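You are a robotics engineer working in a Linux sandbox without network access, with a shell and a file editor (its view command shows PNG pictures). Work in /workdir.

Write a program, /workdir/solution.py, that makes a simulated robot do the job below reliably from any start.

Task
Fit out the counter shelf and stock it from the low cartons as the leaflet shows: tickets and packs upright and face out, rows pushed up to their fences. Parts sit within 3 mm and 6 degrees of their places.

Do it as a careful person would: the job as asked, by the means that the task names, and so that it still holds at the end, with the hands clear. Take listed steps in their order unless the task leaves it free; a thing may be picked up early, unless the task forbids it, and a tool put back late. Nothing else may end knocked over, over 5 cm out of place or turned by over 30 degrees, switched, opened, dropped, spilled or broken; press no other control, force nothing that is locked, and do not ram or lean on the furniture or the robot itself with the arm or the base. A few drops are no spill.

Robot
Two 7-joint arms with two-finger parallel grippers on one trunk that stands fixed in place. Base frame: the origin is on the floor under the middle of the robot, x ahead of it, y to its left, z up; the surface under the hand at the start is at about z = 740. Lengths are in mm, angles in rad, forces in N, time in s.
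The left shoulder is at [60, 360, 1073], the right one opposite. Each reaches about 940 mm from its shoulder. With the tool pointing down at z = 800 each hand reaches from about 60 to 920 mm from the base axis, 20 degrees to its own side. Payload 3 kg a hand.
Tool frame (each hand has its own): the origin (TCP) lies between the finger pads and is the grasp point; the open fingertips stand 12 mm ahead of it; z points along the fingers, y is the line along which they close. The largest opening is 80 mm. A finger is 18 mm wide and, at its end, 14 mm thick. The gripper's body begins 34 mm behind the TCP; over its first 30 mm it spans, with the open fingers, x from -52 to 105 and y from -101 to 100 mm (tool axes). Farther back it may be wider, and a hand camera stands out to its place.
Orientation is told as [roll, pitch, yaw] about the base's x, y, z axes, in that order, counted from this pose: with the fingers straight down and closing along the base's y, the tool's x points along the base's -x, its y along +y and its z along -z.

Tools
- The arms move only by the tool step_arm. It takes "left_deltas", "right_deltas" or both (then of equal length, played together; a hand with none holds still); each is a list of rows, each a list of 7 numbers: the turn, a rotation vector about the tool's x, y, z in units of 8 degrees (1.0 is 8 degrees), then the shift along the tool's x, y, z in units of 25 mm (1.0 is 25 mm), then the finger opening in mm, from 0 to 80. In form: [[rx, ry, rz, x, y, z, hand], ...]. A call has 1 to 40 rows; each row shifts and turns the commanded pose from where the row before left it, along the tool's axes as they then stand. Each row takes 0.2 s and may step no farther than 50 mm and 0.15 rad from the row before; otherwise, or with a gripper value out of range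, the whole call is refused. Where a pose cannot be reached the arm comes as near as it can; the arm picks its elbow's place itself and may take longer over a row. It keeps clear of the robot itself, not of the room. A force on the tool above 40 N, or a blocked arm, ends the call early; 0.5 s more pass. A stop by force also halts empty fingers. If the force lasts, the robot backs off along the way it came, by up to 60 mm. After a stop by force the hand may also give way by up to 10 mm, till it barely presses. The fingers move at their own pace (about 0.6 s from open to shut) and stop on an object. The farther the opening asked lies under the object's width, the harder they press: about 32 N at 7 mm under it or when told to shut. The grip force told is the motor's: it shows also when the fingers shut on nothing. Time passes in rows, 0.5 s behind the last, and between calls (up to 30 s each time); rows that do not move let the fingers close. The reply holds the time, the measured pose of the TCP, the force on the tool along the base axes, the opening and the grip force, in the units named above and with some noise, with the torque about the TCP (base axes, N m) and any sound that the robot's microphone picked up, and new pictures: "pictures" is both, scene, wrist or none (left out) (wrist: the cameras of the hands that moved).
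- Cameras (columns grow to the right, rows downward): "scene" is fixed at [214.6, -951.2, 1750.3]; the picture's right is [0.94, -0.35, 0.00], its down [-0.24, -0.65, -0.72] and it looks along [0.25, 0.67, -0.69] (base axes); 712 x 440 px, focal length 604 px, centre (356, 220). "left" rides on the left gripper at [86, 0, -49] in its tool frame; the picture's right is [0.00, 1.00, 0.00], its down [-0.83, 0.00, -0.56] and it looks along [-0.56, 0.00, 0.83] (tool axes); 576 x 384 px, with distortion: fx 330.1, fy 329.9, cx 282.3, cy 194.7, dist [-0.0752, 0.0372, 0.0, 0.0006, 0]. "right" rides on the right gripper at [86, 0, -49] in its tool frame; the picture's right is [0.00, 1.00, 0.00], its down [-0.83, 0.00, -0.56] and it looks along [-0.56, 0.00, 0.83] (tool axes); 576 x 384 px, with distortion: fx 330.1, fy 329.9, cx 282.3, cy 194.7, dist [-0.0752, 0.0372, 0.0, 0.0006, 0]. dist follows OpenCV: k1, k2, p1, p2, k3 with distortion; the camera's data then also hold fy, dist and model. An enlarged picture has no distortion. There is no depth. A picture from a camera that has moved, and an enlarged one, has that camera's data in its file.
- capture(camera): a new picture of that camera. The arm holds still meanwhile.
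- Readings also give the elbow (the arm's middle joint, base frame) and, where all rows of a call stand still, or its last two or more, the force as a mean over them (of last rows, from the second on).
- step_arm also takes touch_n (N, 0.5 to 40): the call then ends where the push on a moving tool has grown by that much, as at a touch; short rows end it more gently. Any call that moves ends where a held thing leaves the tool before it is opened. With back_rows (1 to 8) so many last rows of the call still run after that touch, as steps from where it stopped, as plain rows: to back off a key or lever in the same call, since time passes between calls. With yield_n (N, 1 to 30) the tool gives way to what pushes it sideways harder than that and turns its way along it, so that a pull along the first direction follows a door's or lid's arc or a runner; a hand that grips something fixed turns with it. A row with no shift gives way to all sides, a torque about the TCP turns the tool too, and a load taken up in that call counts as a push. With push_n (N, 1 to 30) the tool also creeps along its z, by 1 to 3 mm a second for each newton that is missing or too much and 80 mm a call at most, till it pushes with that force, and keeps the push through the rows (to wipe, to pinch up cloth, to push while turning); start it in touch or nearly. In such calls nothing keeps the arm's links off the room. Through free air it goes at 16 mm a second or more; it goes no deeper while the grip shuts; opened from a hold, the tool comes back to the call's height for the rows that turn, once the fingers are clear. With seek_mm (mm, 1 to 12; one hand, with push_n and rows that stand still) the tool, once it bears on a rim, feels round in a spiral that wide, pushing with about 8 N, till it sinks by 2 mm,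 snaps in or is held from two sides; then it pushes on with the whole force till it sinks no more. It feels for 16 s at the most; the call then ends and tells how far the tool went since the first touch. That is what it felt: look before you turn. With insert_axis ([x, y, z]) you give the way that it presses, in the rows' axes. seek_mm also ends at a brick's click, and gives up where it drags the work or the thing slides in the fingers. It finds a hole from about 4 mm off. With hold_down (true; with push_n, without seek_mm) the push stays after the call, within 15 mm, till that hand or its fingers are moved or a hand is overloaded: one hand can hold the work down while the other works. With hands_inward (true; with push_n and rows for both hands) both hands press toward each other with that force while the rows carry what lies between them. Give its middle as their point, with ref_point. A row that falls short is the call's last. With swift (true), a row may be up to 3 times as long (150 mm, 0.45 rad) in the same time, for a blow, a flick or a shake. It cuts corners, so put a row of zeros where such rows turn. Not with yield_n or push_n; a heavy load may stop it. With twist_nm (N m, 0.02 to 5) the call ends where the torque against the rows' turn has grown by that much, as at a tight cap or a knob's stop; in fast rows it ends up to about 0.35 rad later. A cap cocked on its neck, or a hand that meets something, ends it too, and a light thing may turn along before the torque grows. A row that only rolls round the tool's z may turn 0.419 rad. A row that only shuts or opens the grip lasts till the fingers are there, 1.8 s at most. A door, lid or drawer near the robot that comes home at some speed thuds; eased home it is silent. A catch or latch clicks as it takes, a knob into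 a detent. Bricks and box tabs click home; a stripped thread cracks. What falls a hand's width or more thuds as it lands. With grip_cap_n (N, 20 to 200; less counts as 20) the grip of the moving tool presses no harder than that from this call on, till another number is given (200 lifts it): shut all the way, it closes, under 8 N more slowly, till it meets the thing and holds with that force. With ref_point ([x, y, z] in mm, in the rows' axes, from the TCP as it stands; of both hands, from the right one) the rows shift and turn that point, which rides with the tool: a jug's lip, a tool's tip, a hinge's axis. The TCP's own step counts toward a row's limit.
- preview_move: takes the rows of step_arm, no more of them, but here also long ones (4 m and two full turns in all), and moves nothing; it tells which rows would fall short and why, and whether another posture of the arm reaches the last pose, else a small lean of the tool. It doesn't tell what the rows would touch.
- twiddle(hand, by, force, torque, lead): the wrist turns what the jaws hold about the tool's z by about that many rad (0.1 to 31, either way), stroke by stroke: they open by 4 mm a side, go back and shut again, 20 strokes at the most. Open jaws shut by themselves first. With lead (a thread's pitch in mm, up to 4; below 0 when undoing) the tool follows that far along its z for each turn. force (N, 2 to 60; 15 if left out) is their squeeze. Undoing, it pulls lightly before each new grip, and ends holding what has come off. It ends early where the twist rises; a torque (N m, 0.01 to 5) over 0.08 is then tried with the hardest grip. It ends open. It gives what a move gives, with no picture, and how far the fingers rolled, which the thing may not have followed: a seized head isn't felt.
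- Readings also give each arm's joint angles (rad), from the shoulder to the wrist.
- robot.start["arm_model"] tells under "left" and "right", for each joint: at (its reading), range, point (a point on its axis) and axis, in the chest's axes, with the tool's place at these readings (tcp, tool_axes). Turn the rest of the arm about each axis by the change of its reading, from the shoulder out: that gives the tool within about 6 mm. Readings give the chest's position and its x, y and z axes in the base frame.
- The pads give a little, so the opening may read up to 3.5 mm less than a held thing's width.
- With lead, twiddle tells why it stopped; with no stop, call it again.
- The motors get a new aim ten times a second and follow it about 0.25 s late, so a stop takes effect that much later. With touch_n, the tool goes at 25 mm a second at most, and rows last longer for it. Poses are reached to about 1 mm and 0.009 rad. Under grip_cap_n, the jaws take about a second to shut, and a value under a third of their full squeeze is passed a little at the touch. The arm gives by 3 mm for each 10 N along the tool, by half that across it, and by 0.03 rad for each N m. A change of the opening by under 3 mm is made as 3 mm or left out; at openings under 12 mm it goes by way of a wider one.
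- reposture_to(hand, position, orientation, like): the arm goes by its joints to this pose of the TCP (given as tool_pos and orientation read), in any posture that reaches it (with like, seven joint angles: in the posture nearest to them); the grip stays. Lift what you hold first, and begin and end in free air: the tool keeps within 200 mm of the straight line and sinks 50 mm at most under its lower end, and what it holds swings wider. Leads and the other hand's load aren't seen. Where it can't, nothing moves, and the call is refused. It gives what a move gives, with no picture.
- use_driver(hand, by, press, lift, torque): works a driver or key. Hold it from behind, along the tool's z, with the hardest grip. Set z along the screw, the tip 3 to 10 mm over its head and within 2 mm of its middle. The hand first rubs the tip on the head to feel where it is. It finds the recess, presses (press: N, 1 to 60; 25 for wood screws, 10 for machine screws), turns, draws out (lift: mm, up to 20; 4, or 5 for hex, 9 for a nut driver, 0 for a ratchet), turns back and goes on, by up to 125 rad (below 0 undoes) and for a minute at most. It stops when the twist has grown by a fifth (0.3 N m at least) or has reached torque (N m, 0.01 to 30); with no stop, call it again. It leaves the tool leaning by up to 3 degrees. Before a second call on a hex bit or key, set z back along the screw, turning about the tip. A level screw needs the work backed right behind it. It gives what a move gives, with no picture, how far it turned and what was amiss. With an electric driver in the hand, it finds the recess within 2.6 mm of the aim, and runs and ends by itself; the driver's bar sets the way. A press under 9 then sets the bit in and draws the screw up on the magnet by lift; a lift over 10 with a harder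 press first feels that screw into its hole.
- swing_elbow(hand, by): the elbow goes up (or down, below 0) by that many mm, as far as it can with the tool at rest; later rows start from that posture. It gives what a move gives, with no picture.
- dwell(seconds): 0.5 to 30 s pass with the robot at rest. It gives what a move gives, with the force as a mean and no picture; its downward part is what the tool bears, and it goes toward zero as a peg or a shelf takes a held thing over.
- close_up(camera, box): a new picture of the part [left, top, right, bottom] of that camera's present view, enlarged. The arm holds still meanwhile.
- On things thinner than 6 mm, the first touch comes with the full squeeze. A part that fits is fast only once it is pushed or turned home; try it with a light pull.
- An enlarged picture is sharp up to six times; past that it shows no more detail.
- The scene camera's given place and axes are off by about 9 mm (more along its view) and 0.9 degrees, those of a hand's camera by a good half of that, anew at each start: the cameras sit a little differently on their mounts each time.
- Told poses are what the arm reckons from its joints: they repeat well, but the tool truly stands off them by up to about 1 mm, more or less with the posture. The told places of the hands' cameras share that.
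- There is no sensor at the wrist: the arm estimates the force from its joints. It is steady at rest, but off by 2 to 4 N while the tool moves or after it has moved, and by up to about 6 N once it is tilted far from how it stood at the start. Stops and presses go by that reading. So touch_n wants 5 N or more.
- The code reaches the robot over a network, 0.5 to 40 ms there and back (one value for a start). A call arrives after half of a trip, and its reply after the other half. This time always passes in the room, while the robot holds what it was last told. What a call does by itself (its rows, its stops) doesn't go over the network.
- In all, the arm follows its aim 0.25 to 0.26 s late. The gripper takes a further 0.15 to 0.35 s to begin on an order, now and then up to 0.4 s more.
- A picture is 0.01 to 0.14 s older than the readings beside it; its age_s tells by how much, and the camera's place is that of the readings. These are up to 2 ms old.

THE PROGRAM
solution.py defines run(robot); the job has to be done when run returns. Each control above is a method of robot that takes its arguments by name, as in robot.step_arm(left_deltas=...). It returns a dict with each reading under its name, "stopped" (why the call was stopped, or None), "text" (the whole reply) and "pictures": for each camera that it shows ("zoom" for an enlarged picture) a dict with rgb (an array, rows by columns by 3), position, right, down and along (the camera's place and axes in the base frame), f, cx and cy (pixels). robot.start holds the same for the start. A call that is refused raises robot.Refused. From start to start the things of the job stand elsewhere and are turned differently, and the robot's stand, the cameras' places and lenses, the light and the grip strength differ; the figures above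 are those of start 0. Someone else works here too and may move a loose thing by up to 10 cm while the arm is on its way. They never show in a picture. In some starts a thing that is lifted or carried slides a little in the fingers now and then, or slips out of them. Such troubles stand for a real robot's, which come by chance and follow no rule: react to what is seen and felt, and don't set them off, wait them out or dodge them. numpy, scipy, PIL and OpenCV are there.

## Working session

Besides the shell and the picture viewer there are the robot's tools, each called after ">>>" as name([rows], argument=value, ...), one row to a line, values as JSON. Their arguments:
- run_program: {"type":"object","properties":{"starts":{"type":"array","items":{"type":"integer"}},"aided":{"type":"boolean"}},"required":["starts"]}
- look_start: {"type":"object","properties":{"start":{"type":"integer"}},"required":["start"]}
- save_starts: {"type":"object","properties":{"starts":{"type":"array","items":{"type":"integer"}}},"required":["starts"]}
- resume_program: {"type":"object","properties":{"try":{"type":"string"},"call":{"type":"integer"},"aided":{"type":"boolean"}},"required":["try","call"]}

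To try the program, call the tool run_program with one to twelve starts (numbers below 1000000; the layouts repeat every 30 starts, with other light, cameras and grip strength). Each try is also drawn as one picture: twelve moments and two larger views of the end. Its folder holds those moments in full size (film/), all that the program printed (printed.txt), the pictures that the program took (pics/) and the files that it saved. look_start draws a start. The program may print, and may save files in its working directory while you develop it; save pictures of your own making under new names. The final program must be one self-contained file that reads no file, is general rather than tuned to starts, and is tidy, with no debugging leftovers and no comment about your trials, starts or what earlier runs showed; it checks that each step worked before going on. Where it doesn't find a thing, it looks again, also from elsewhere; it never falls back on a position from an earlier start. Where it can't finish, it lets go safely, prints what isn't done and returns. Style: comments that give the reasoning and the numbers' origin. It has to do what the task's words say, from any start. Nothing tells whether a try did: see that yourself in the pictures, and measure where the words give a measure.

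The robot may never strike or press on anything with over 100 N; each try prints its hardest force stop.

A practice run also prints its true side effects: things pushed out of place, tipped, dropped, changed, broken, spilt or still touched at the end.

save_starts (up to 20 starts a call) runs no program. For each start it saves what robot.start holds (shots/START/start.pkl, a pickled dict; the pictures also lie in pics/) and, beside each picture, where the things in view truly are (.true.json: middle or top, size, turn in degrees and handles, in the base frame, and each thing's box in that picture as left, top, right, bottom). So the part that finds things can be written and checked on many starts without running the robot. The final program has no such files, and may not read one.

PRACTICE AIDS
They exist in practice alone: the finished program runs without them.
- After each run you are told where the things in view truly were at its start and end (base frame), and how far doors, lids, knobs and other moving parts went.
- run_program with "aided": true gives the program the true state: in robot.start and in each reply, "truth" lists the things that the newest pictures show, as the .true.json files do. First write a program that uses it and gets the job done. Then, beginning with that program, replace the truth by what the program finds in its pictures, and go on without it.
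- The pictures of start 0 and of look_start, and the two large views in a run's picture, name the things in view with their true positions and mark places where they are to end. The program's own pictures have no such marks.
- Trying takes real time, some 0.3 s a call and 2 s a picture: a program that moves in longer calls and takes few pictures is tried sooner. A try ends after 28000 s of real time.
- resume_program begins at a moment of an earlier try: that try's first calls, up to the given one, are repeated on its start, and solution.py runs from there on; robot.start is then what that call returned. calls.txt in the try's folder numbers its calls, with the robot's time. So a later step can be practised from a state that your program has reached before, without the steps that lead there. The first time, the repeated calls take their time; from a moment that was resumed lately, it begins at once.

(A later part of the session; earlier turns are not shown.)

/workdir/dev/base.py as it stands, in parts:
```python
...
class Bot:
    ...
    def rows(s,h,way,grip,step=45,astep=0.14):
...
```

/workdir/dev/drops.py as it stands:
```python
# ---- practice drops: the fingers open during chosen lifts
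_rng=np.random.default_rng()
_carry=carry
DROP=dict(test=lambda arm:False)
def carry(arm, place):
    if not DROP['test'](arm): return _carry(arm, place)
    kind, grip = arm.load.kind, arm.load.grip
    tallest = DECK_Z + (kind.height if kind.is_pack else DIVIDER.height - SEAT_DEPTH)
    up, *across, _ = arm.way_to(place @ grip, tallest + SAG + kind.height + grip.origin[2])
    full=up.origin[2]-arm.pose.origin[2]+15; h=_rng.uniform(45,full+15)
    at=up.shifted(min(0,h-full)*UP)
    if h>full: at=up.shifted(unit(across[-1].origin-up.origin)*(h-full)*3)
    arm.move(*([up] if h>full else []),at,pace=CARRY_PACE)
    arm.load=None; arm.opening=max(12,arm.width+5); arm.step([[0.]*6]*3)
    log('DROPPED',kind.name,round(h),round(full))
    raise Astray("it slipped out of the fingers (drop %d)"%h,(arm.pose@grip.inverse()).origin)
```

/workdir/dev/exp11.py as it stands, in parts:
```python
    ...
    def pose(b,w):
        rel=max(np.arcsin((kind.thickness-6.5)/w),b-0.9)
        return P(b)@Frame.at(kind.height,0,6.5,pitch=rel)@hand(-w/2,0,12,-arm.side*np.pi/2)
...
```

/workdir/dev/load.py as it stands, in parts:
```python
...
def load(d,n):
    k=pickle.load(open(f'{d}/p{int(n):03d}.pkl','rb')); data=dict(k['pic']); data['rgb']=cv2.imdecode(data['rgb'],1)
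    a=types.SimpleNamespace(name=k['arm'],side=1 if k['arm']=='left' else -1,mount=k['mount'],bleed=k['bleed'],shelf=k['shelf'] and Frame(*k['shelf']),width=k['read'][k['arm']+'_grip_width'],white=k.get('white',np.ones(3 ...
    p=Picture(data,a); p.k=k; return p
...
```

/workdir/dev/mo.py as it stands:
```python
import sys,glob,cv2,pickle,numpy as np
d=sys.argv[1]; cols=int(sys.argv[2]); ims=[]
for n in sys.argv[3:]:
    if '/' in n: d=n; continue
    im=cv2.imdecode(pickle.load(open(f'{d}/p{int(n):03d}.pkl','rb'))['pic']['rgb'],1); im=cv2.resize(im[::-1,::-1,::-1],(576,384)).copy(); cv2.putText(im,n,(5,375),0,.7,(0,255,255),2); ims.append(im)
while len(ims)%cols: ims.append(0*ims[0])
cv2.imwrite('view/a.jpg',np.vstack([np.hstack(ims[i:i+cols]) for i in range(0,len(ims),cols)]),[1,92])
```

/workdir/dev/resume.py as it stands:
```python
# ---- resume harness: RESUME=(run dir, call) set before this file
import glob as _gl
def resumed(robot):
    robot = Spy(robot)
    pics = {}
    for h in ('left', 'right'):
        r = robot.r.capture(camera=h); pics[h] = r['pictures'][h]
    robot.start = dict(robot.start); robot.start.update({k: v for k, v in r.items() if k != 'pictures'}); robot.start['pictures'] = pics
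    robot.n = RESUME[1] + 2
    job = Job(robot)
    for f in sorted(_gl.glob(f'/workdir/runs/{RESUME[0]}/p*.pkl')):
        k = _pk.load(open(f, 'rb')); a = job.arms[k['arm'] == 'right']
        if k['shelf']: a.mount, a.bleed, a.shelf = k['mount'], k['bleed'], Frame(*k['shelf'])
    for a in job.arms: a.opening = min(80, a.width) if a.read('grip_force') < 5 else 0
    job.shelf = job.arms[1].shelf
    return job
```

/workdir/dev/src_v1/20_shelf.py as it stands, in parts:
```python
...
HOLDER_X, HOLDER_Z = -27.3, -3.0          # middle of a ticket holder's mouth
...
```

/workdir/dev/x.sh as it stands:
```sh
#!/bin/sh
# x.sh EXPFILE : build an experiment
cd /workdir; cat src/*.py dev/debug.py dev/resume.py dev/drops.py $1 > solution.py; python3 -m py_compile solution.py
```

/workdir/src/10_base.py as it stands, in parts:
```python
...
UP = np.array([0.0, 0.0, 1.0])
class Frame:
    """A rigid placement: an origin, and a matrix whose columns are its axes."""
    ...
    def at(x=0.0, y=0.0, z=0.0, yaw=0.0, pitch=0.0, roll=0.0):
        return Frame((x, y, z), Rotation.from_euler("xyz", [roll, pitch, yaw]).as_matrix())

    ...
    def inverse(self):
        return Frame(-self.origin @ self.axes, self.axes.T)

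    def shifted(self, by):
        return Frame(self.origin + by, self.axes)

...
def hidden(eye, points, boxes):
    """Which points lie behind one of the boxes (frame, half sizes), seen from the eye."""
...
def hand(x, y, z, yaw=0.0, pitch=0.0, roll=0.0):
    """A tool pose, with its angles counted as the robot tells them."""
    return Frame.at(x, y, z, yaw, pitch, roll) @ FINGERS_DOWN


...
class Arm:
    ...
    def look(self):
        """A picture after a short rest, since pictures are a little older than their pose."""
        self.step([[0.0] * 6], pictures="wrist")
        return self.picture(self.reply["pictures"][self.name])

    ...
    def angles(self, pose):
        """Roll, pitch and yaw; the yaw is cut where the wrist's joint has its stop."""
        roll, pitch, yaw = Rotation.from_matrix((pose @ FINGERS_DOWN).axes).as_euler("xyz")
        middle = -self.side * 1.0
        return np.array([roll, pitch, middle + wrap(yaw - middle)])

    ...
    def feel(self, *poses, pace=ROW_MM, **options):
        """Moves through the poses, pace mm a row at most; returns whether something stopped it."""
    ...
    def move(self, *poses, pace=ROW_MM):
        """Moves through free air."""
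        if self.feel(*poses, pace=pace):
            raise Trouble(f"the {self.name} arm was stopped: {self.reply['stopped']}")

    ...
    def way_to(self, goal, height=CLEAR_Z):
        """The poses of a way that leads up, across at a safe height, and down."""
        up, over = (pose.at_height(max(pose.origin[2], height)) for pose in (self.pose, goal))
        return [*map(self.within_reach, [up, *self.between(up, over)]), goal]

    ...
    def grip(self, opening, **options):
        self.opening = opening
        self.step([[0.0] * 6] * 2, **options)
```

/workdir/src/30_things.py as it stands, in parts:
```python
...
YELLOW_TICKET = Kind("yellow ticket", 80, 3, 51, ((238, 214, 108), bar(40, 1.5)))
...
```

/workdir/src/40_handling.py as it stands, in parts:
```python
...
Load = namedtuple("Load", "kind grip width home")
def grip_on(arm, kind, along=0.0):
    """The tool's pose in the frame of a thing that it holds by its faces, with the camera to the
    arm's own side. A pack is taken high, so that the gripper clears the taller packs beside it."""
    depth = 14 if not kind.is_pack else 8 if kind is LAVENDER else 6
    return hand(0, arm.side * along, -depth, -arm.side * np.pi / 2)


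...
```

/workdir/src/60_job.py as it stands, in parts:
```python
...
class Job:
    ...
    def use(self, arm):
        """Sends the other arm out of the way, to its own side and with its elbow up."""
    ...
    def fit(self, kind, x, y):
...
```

View /workdir/view/a.jpg

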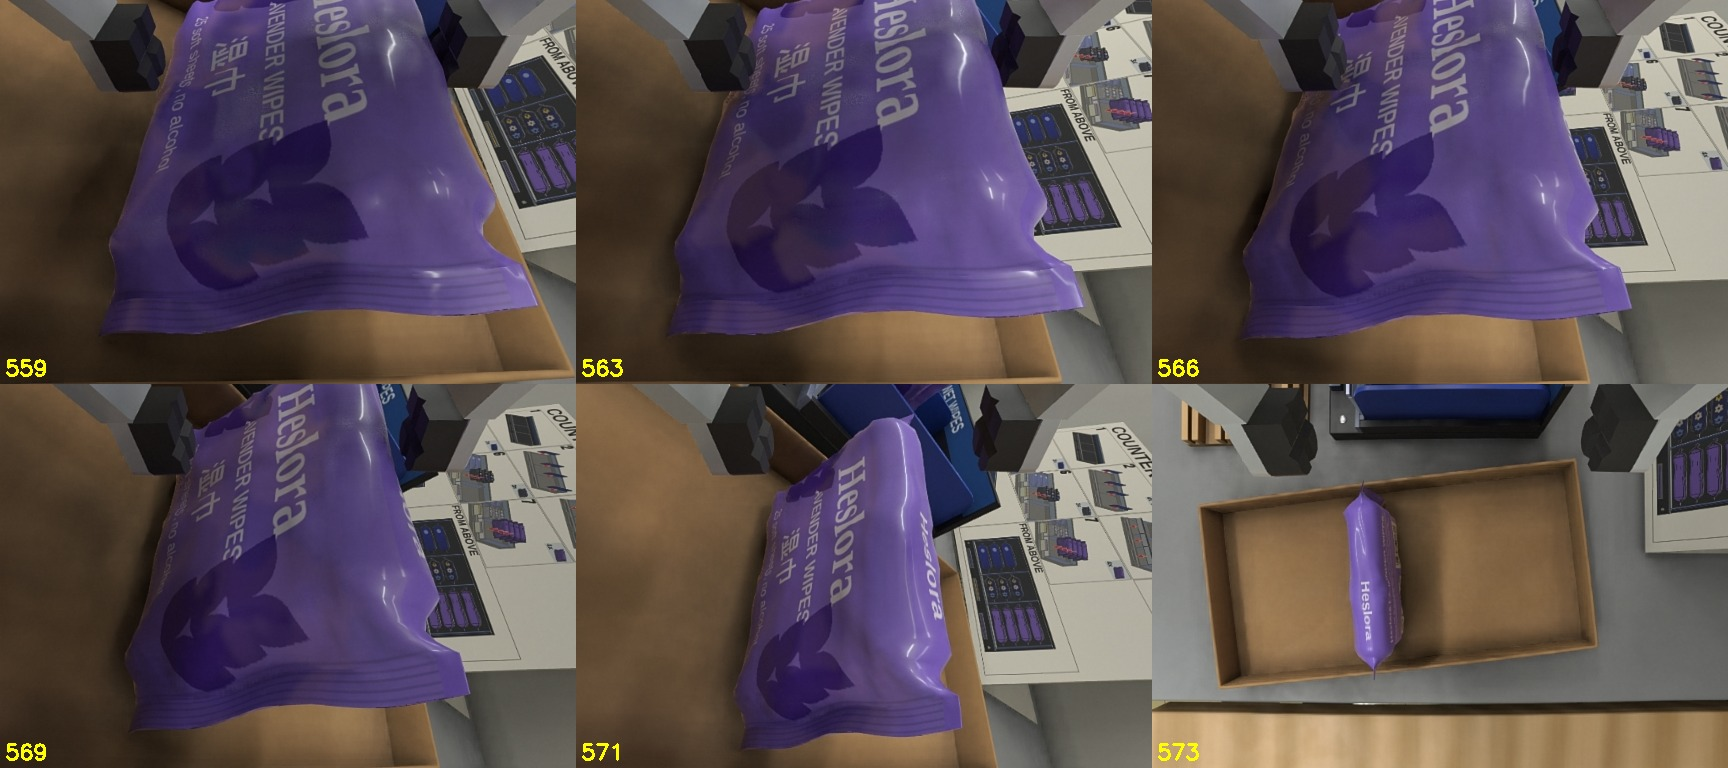

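```bash
cd /workdir && cp dev/exp11.py dev/exp11_ok.py && python3 - <<'E'
import json,numpy as np,glob
n=0;bad=0;rows=[]
for s in range(30):
    T=json.load(open(glob.glob(f'shots/{s}/pics/*scene*.true.json')[0]))
    T=T if isinstance(T,list) else T.get('things',T)
    if s==0: print(T[0])
    P=[t for t in T if 'pack' not in t['name']]
    c=lambda t:np.array(t.get('centre') or t.get('middle'))
    D=[c(t) for t in P if 'div' in t['name']]; m=np.mean(D,0)
    sx=min((468,518,568,618),key=lambda v:abs(v-90-m[0])); sy=m[1]
    far=lambda p,side:np.hypot(p[0]-60,p[1]-side*360)<785
    k=0
    for t in P:
        p=c(t); nm=t['name']
        g=(sx+75,sy+np.sign(p[1]-sy)*204) if 'div' in nm else (sx,sy+np.sign(p[1]-sy)*130) if 'long' in nm else (sx,sy) if 'short' in nm else (sx-27,sy+{'b':130,'y':0,'p':-130}[nm[0]])
        ok=any(far(p,a) and far(g,-a) for a in (1,-1)); n+=1; bad+=not ok; k+=not ok
    rows.append((sx,int(sy),k))
print(rows,bad,n)
E
python3 dev/mo.py runs/020_start11 3 206 212 214 runs/024_start67 132 138 140 runs/024_start68 70 76 80
```

```text
{'name': 'lane divider', 'centre': [515.0, 76.0, 774.0], 'size': [149.0, 4.0, 56.0], 'yaw': -90.0, 'tilt': 0, 'foot_top_z': [746.0, 802.0], 'box': [324, 185, 345, 240]}
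[(618, -24, 0), (568, -49, 0), (518, 157, 0), (518, 100, 0), (468, 0, 0), (568, 61, 0), (468, 63, 0), (518, 100, 0), (518, 16, 0), (568, 56, 0), (468, 55, 0), (618, 137, 0), (568, 69, 0), (568, 156, 0), (518, 69, 0), (468, 100, 0), (468, 46, 0), (568, 73, 0), (468, 95, 0), (568, 80, 0), (468, -68, 0), (468, 100, 0), (518, 94, 0), (568, 24, 0), (468, 14, 0), (568, -3, 0), (518, 2, 0), (468, 63, 0), (518, 51, 0), (518, -73, 0)] 0 299
```

View /workdir/view/a.jpg

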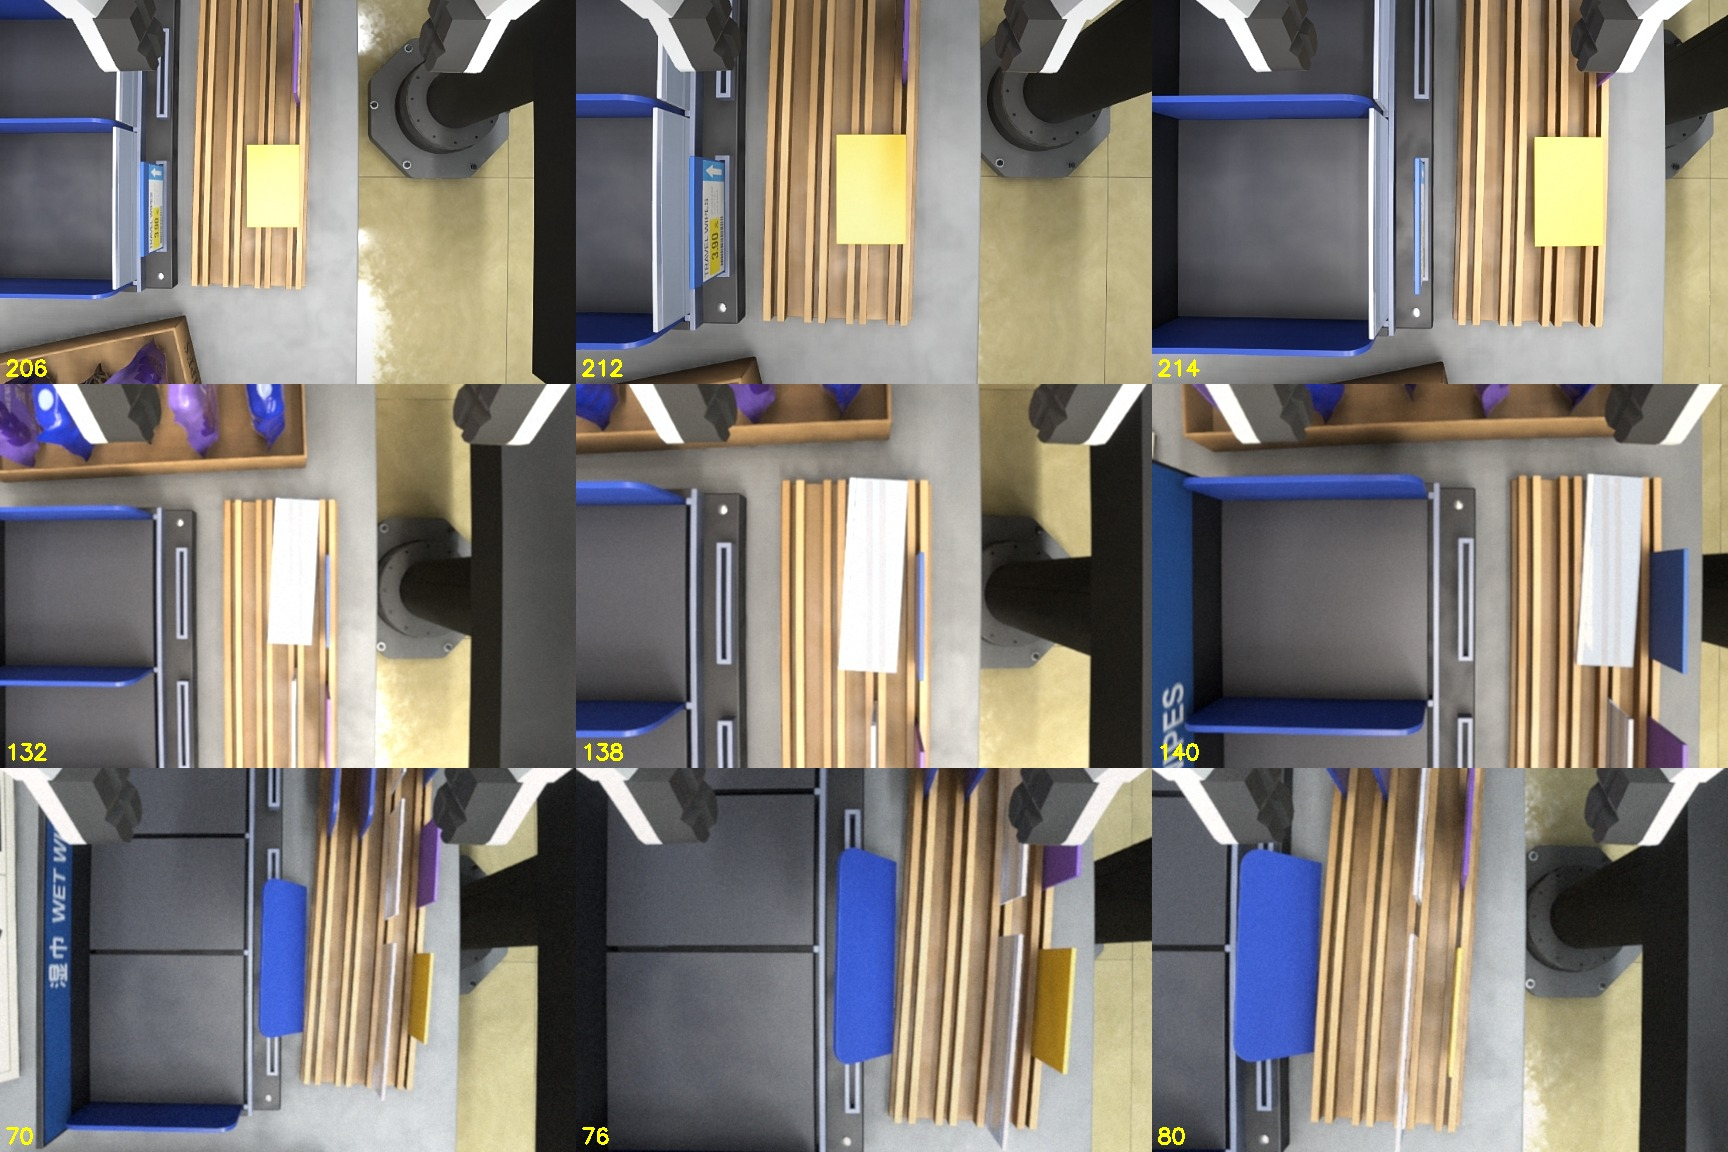

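```bash
cd /workdir
python3 dev/mo.py runs/024_start66 3 338 340 342 runs/024_start71 398 400 402 runs/024_start72 455 457 459 runs/024_start73 535 537 539
```

```text
(no output)
```

View /workdir/view/a.jpg

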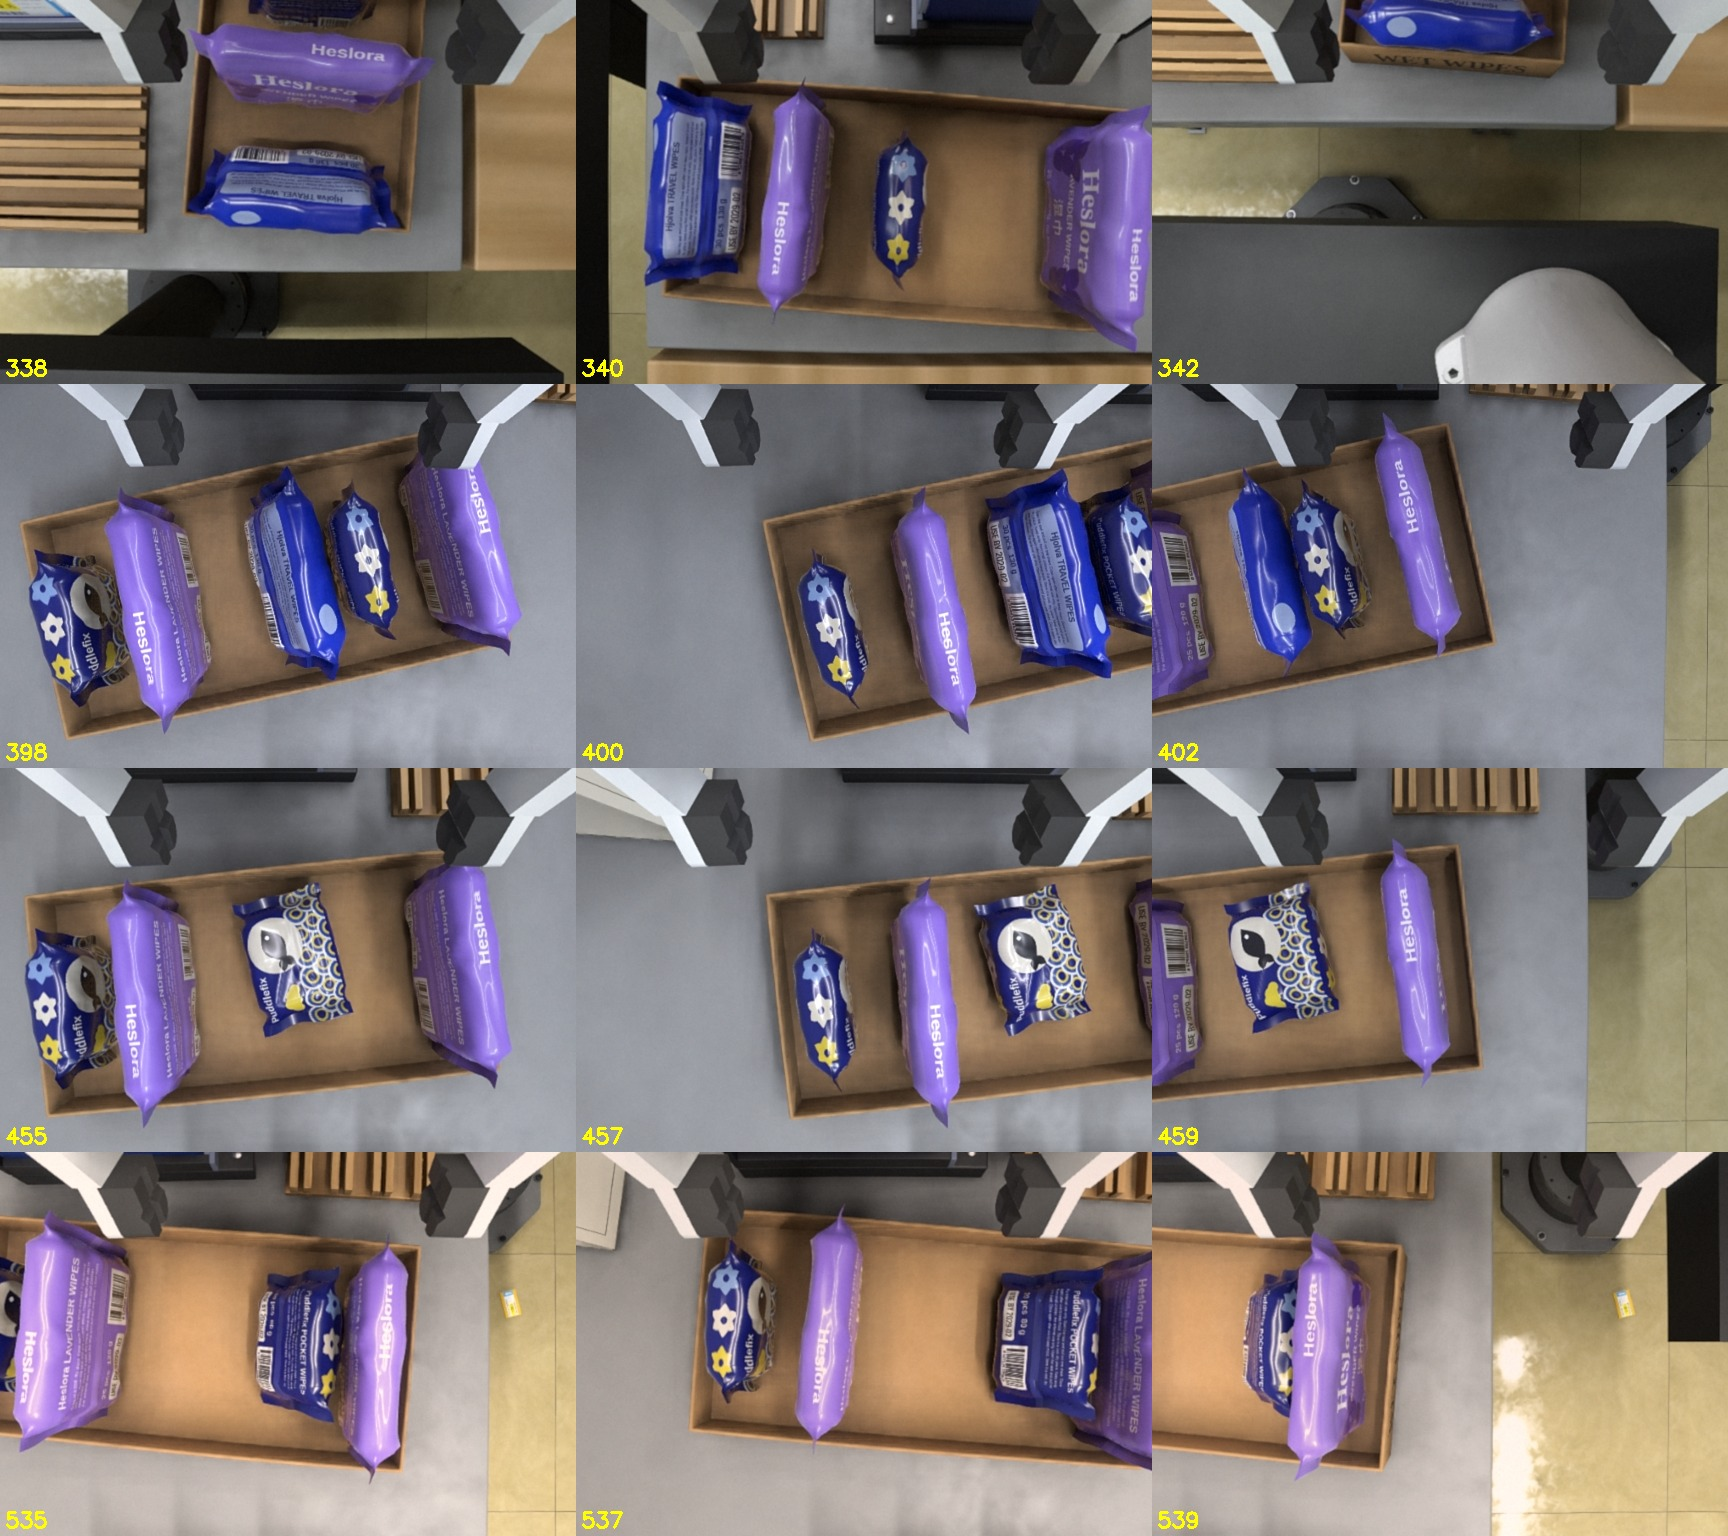

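```bash
cd /workdir && python3 - <<'E'
import pickle
k=pickle.load(open('/workdir/runs/020_start11/p212.pkl','rb'))
print([t for t in k['truth'] if 'yellow' in t['name']],k['shelf'][0],k['arm'])
k=pickle.load(open('/workdir/runs/024_start67/p138.pkl','rb'))
print([t for t in k['truth'] if t['tilt']>20],k['shelf'][0],k['arm'])
E
tail -2 runs/020_start11/calls.txt | cut -c1-150
cat > dev/exp12.py <<'E'
RESUME=('020_start11',220)
def run(robot):
    job=resumed(robot); kind=YELLOW_TICKET
    A=job.use(job.arms[0]); Bm=job.arms[1]
    A.look(); t=[t for t in A.robot.truth if 'yellow' in t['name']][0]; print(t)
    c=t['centre']
    mid=Frame.at(*c,pitch=-np.pi/2); frame=mid@Frame([0,0,kind.height/2])
    def truth(tag,arm):
        arm.look(); print(tag,arm.robot.n,arm.width,arm.force,[(t['centre'],t['yaw'],t['tilt']) for t in arm.robot.truth if 'yellow' in t['name']],arm.load and (arm.pose@arm.load.grip.inverse())([0,0,-kind.height/2]))
    up=np.sign(frame.axes[2,0])
    def edge(along): return Frame.at(0,-Bm.side*along,-kind.height/2,pitch=up*np.pi/2)@hand(0,0,12,Bm.side*np.pi/2)
    A.opening=12
    s=frame@edge(0)
    A.move(*A.way_to(s.shifted(15*UP)))
    print(A.feel(s.shifted(-4*UP),pace=1.5,touch_n=5),A.pose.origin-s.origin,A.force)
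    dz=(A.pose.origin-s.origin)[2]-kind.thickness/2
    frame=frame.shifted(dz*UP)
    g=edge(28)@Frame([0,0,kind.thickness/2-0.3]); s=frame@g
    A.move(A.pose.shifted(12*UP))
    A.opening=kind.height+10
    A.move(s.shifted(15*UP),s.shifted(14*UP),s.shifted(13*UP))
    print(A.feel(s,pace=3,touch_n=6),A.pose.origin-s.origin,A.force)
    A.grip(0,grip_cap_n=20); print(A.width,A.force)
    A.load=Load(kind,g,A.width,None)
    A.move(A.pose.shifted(15*UP),pace=5); truth('lifted',A)
    meet=Frame.at(430,0,1000,roll=-Bm.side*np.pi/4)@Frame.at(yaw=-up*Bm.side*np.pi/2)
    print(np.degrees(A.angles(meet@g)))
    A.move(*A.way_to(meet@g),pace=25); truth('meet',A)
    gb=grip_on(Bm,kind,25); s=meet@gb; print(np.degrees(Bm.angles(s)))
    Bm.opening=24
    Bm.move(s@Frame([30,0,-130]),s@Frame([0,0,-50])); truth('near',Bm)
    print(Bm.feel(s,touch_n=6),Bm.pose.origin-s.origin); truth('at',Bm)
    Bm.grip(0,grip_cap_n=200); print(Bm.width,Bm.force)
    Bm.load=Load(kind,gb,Bm.width,None); A.load=None
    A.grip(kind.height+10); A.move(A.pose@Frame([0,0,-30]),A.pose@Frame([40,0,-130])); truth('handed',Bm)
    job.use(Bm)
    job.fetch=lambda *a:Bm
    job.fit(kind,HOLDER_X,0.0); truth('end',Bm)
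E
dev/x.sh dev/exp12.py
```

```text
[{'name': 'yellow price ticket', 'centre': [482.0, 260.0, 757.0], 'size': [80.0, 3.0, 51.0], 'yaw': -90.0, 'tilt': 90, 'foot_top_z': [756.0, 759.0]}] [617.66842831 150.74407828 768.94237219] left
[{'name': 'long front fence', 'centre': [382.0, -51.0, 757.0], 'size': [142.0, 3.0, 43.0], 'yaw': -93.0, 'tilt': 90, 'foot_top_z': [756.0, 759.0]}] [515.91551956  99.97034523 768.54230462] left
219 450.0 s step_arm
220 450.7 s step_arm
```

>>> resume_program(try="020_start11", call=220, aided=true)

```text
start 11: the program ran to its end; ended at 541 s after 42 calls; force stops 0; side effects: none; picture: runs/039_start11/film.png
truly, at the start (base frame, mm): lane divider middle [517.0, 238.0, 774.0], turned -93.0 degrees; lane divider middle [507.0, 38.0, 774.0], turned -93.0 degrees; lane divider middle [548.0, 236.0, 774.0], turned -93.0 degrees; lane divider middle [538.0, 36.0, 774.0], turned -93.0 degrees; long front fence middle [488.0, 288.0, 767.0], turned -93.0 degrees; blue price ticket middle [443.0, 16.0, 771.0], turned -93.0 degrees; short front fence middle [481.0, 139.0, 767.0], turned -93.0 degrees; yellow price ticket middle [456.0, 266.0, 771.0], turned -93.0 degrees; long front fence middle [473.0, -10.0, 767.0], turned -93.0 degrees; purple price ticket middle [450.0, 141.0, 771.0], turned -93.0 degrees; lavender wipes pack middle [593.0, 481.0, 787.0], turned -76.0 degrees; pocket wipes pack middle [654.0, 495.0, 777.0], turned -79.0 degrees; travel wipes pack middle [716.0, 508.0, 776.0], turned -76.0 degrees; lavender wipes pack middle [777.0, 522.0, 787.0], turned 102.0 degrees; pocket wipes pack middle [838.0, 536.0, 777.0], turned -75.0 degrees; travel wipes pack middle [533.0, -187.0, 776.0],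 turned -92.0 degrees
truly, at the end (base frame, mm): lane divider middle [692.0, 94.0, 784.0], turned 0.0 degrees; lane divider middle [692.0, 206.0, 784.0], turned 0.0 degrees; lane divider middle [693.0, -54.0, 784.0], turned 180.0 degrees; long front fence middle [616.0, 280.0, 777.0], turned -90.0 degrees; blue price ticket middle [589.0, 281.0, 782.0], turned -90.0 degrees; short front fence middle [615.0, 151.0, 777.0], turned -90.0 degrees; yellow price ticket middle [590.0, 155.0, 786.0], turned -91.0 degrees; long front fence middle [615.0, 21.0, 777.0], turned -90.0 degrees; purple price ticket middle [458.0, 140.0, 771.0], turned -91.0 degrees; lavender wipes pack middle [593.0, 481.0, 787.0], turned -76.0 degrees; pocket wipes pack middle [838.0, 536.0, 777.0], turned -75.0 degrees; travel wipes pack middle [533.0, -187.0, 776.0], turned -92.0 degrees; lavender wipes pack middle [596.0, -190.0, 787.0], turned -95.0 degrees; pocket wipes pack middle [659.0, -194.0, 777.0], turned 88.0 degrees; travel wipes pack middle [722.0, -197.0, 776.0], turned -94.0 degrees; lavender wipes pack middle [785.0, -201.0, 787.0], turned -91.0 degrees
{'name': 'yellow price ticket', 'centre': [482.0, 260.0, 757.0], 'size': [80.0, 3.0, 51.0], 'yaw': -90.0, 'tilt': 90, 'foot_top_z': [756.0, 759.0]}
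True [-0.36 -0.25  2.77] [ 1.2 -0.6 -0.2]
False [-0.06 -0.35  0.3 ] [1.7 0.1 0.2]
50.4 [1.7 0.1 0.2]
lifted 233 50.4 [ 1.3  0.7 -1.2] [([482.0, 260.0, 772.0], -89.0, 90)] [482.64 259.85 772.4 ]
[-45.   0.   0.]
meet 235 50.4 [ 1.1  1.4 -0.1] [([428.0, 19.0, 980.0], 1.0, 45)] [430.01  18.16 981.23]
[-45.  -0. 180.]
near 237 24.1 [ 0.7 -0.3  1. ] [([428.0, 19.0, 980.0], 1.0, 45)] None
False [0.11 0.24 0.41]
at 239 24.1 [ 0.9 -0.8  0.2] [([428.0, 19.0, 980.0], 1.0, 45)] None
3.1 [ 1.  -2.8  0.4]
handed 243 3.1 [ 0.6 -0.4  0. ] [([428.0, 20.0, 981.0], 1.0, 45)] [429.87  18.18 982.15]
end 262 80.1 [-1.6  1.9  0.2] [([590.0, 155.0, 786.0], -91.0, 7)] None
```

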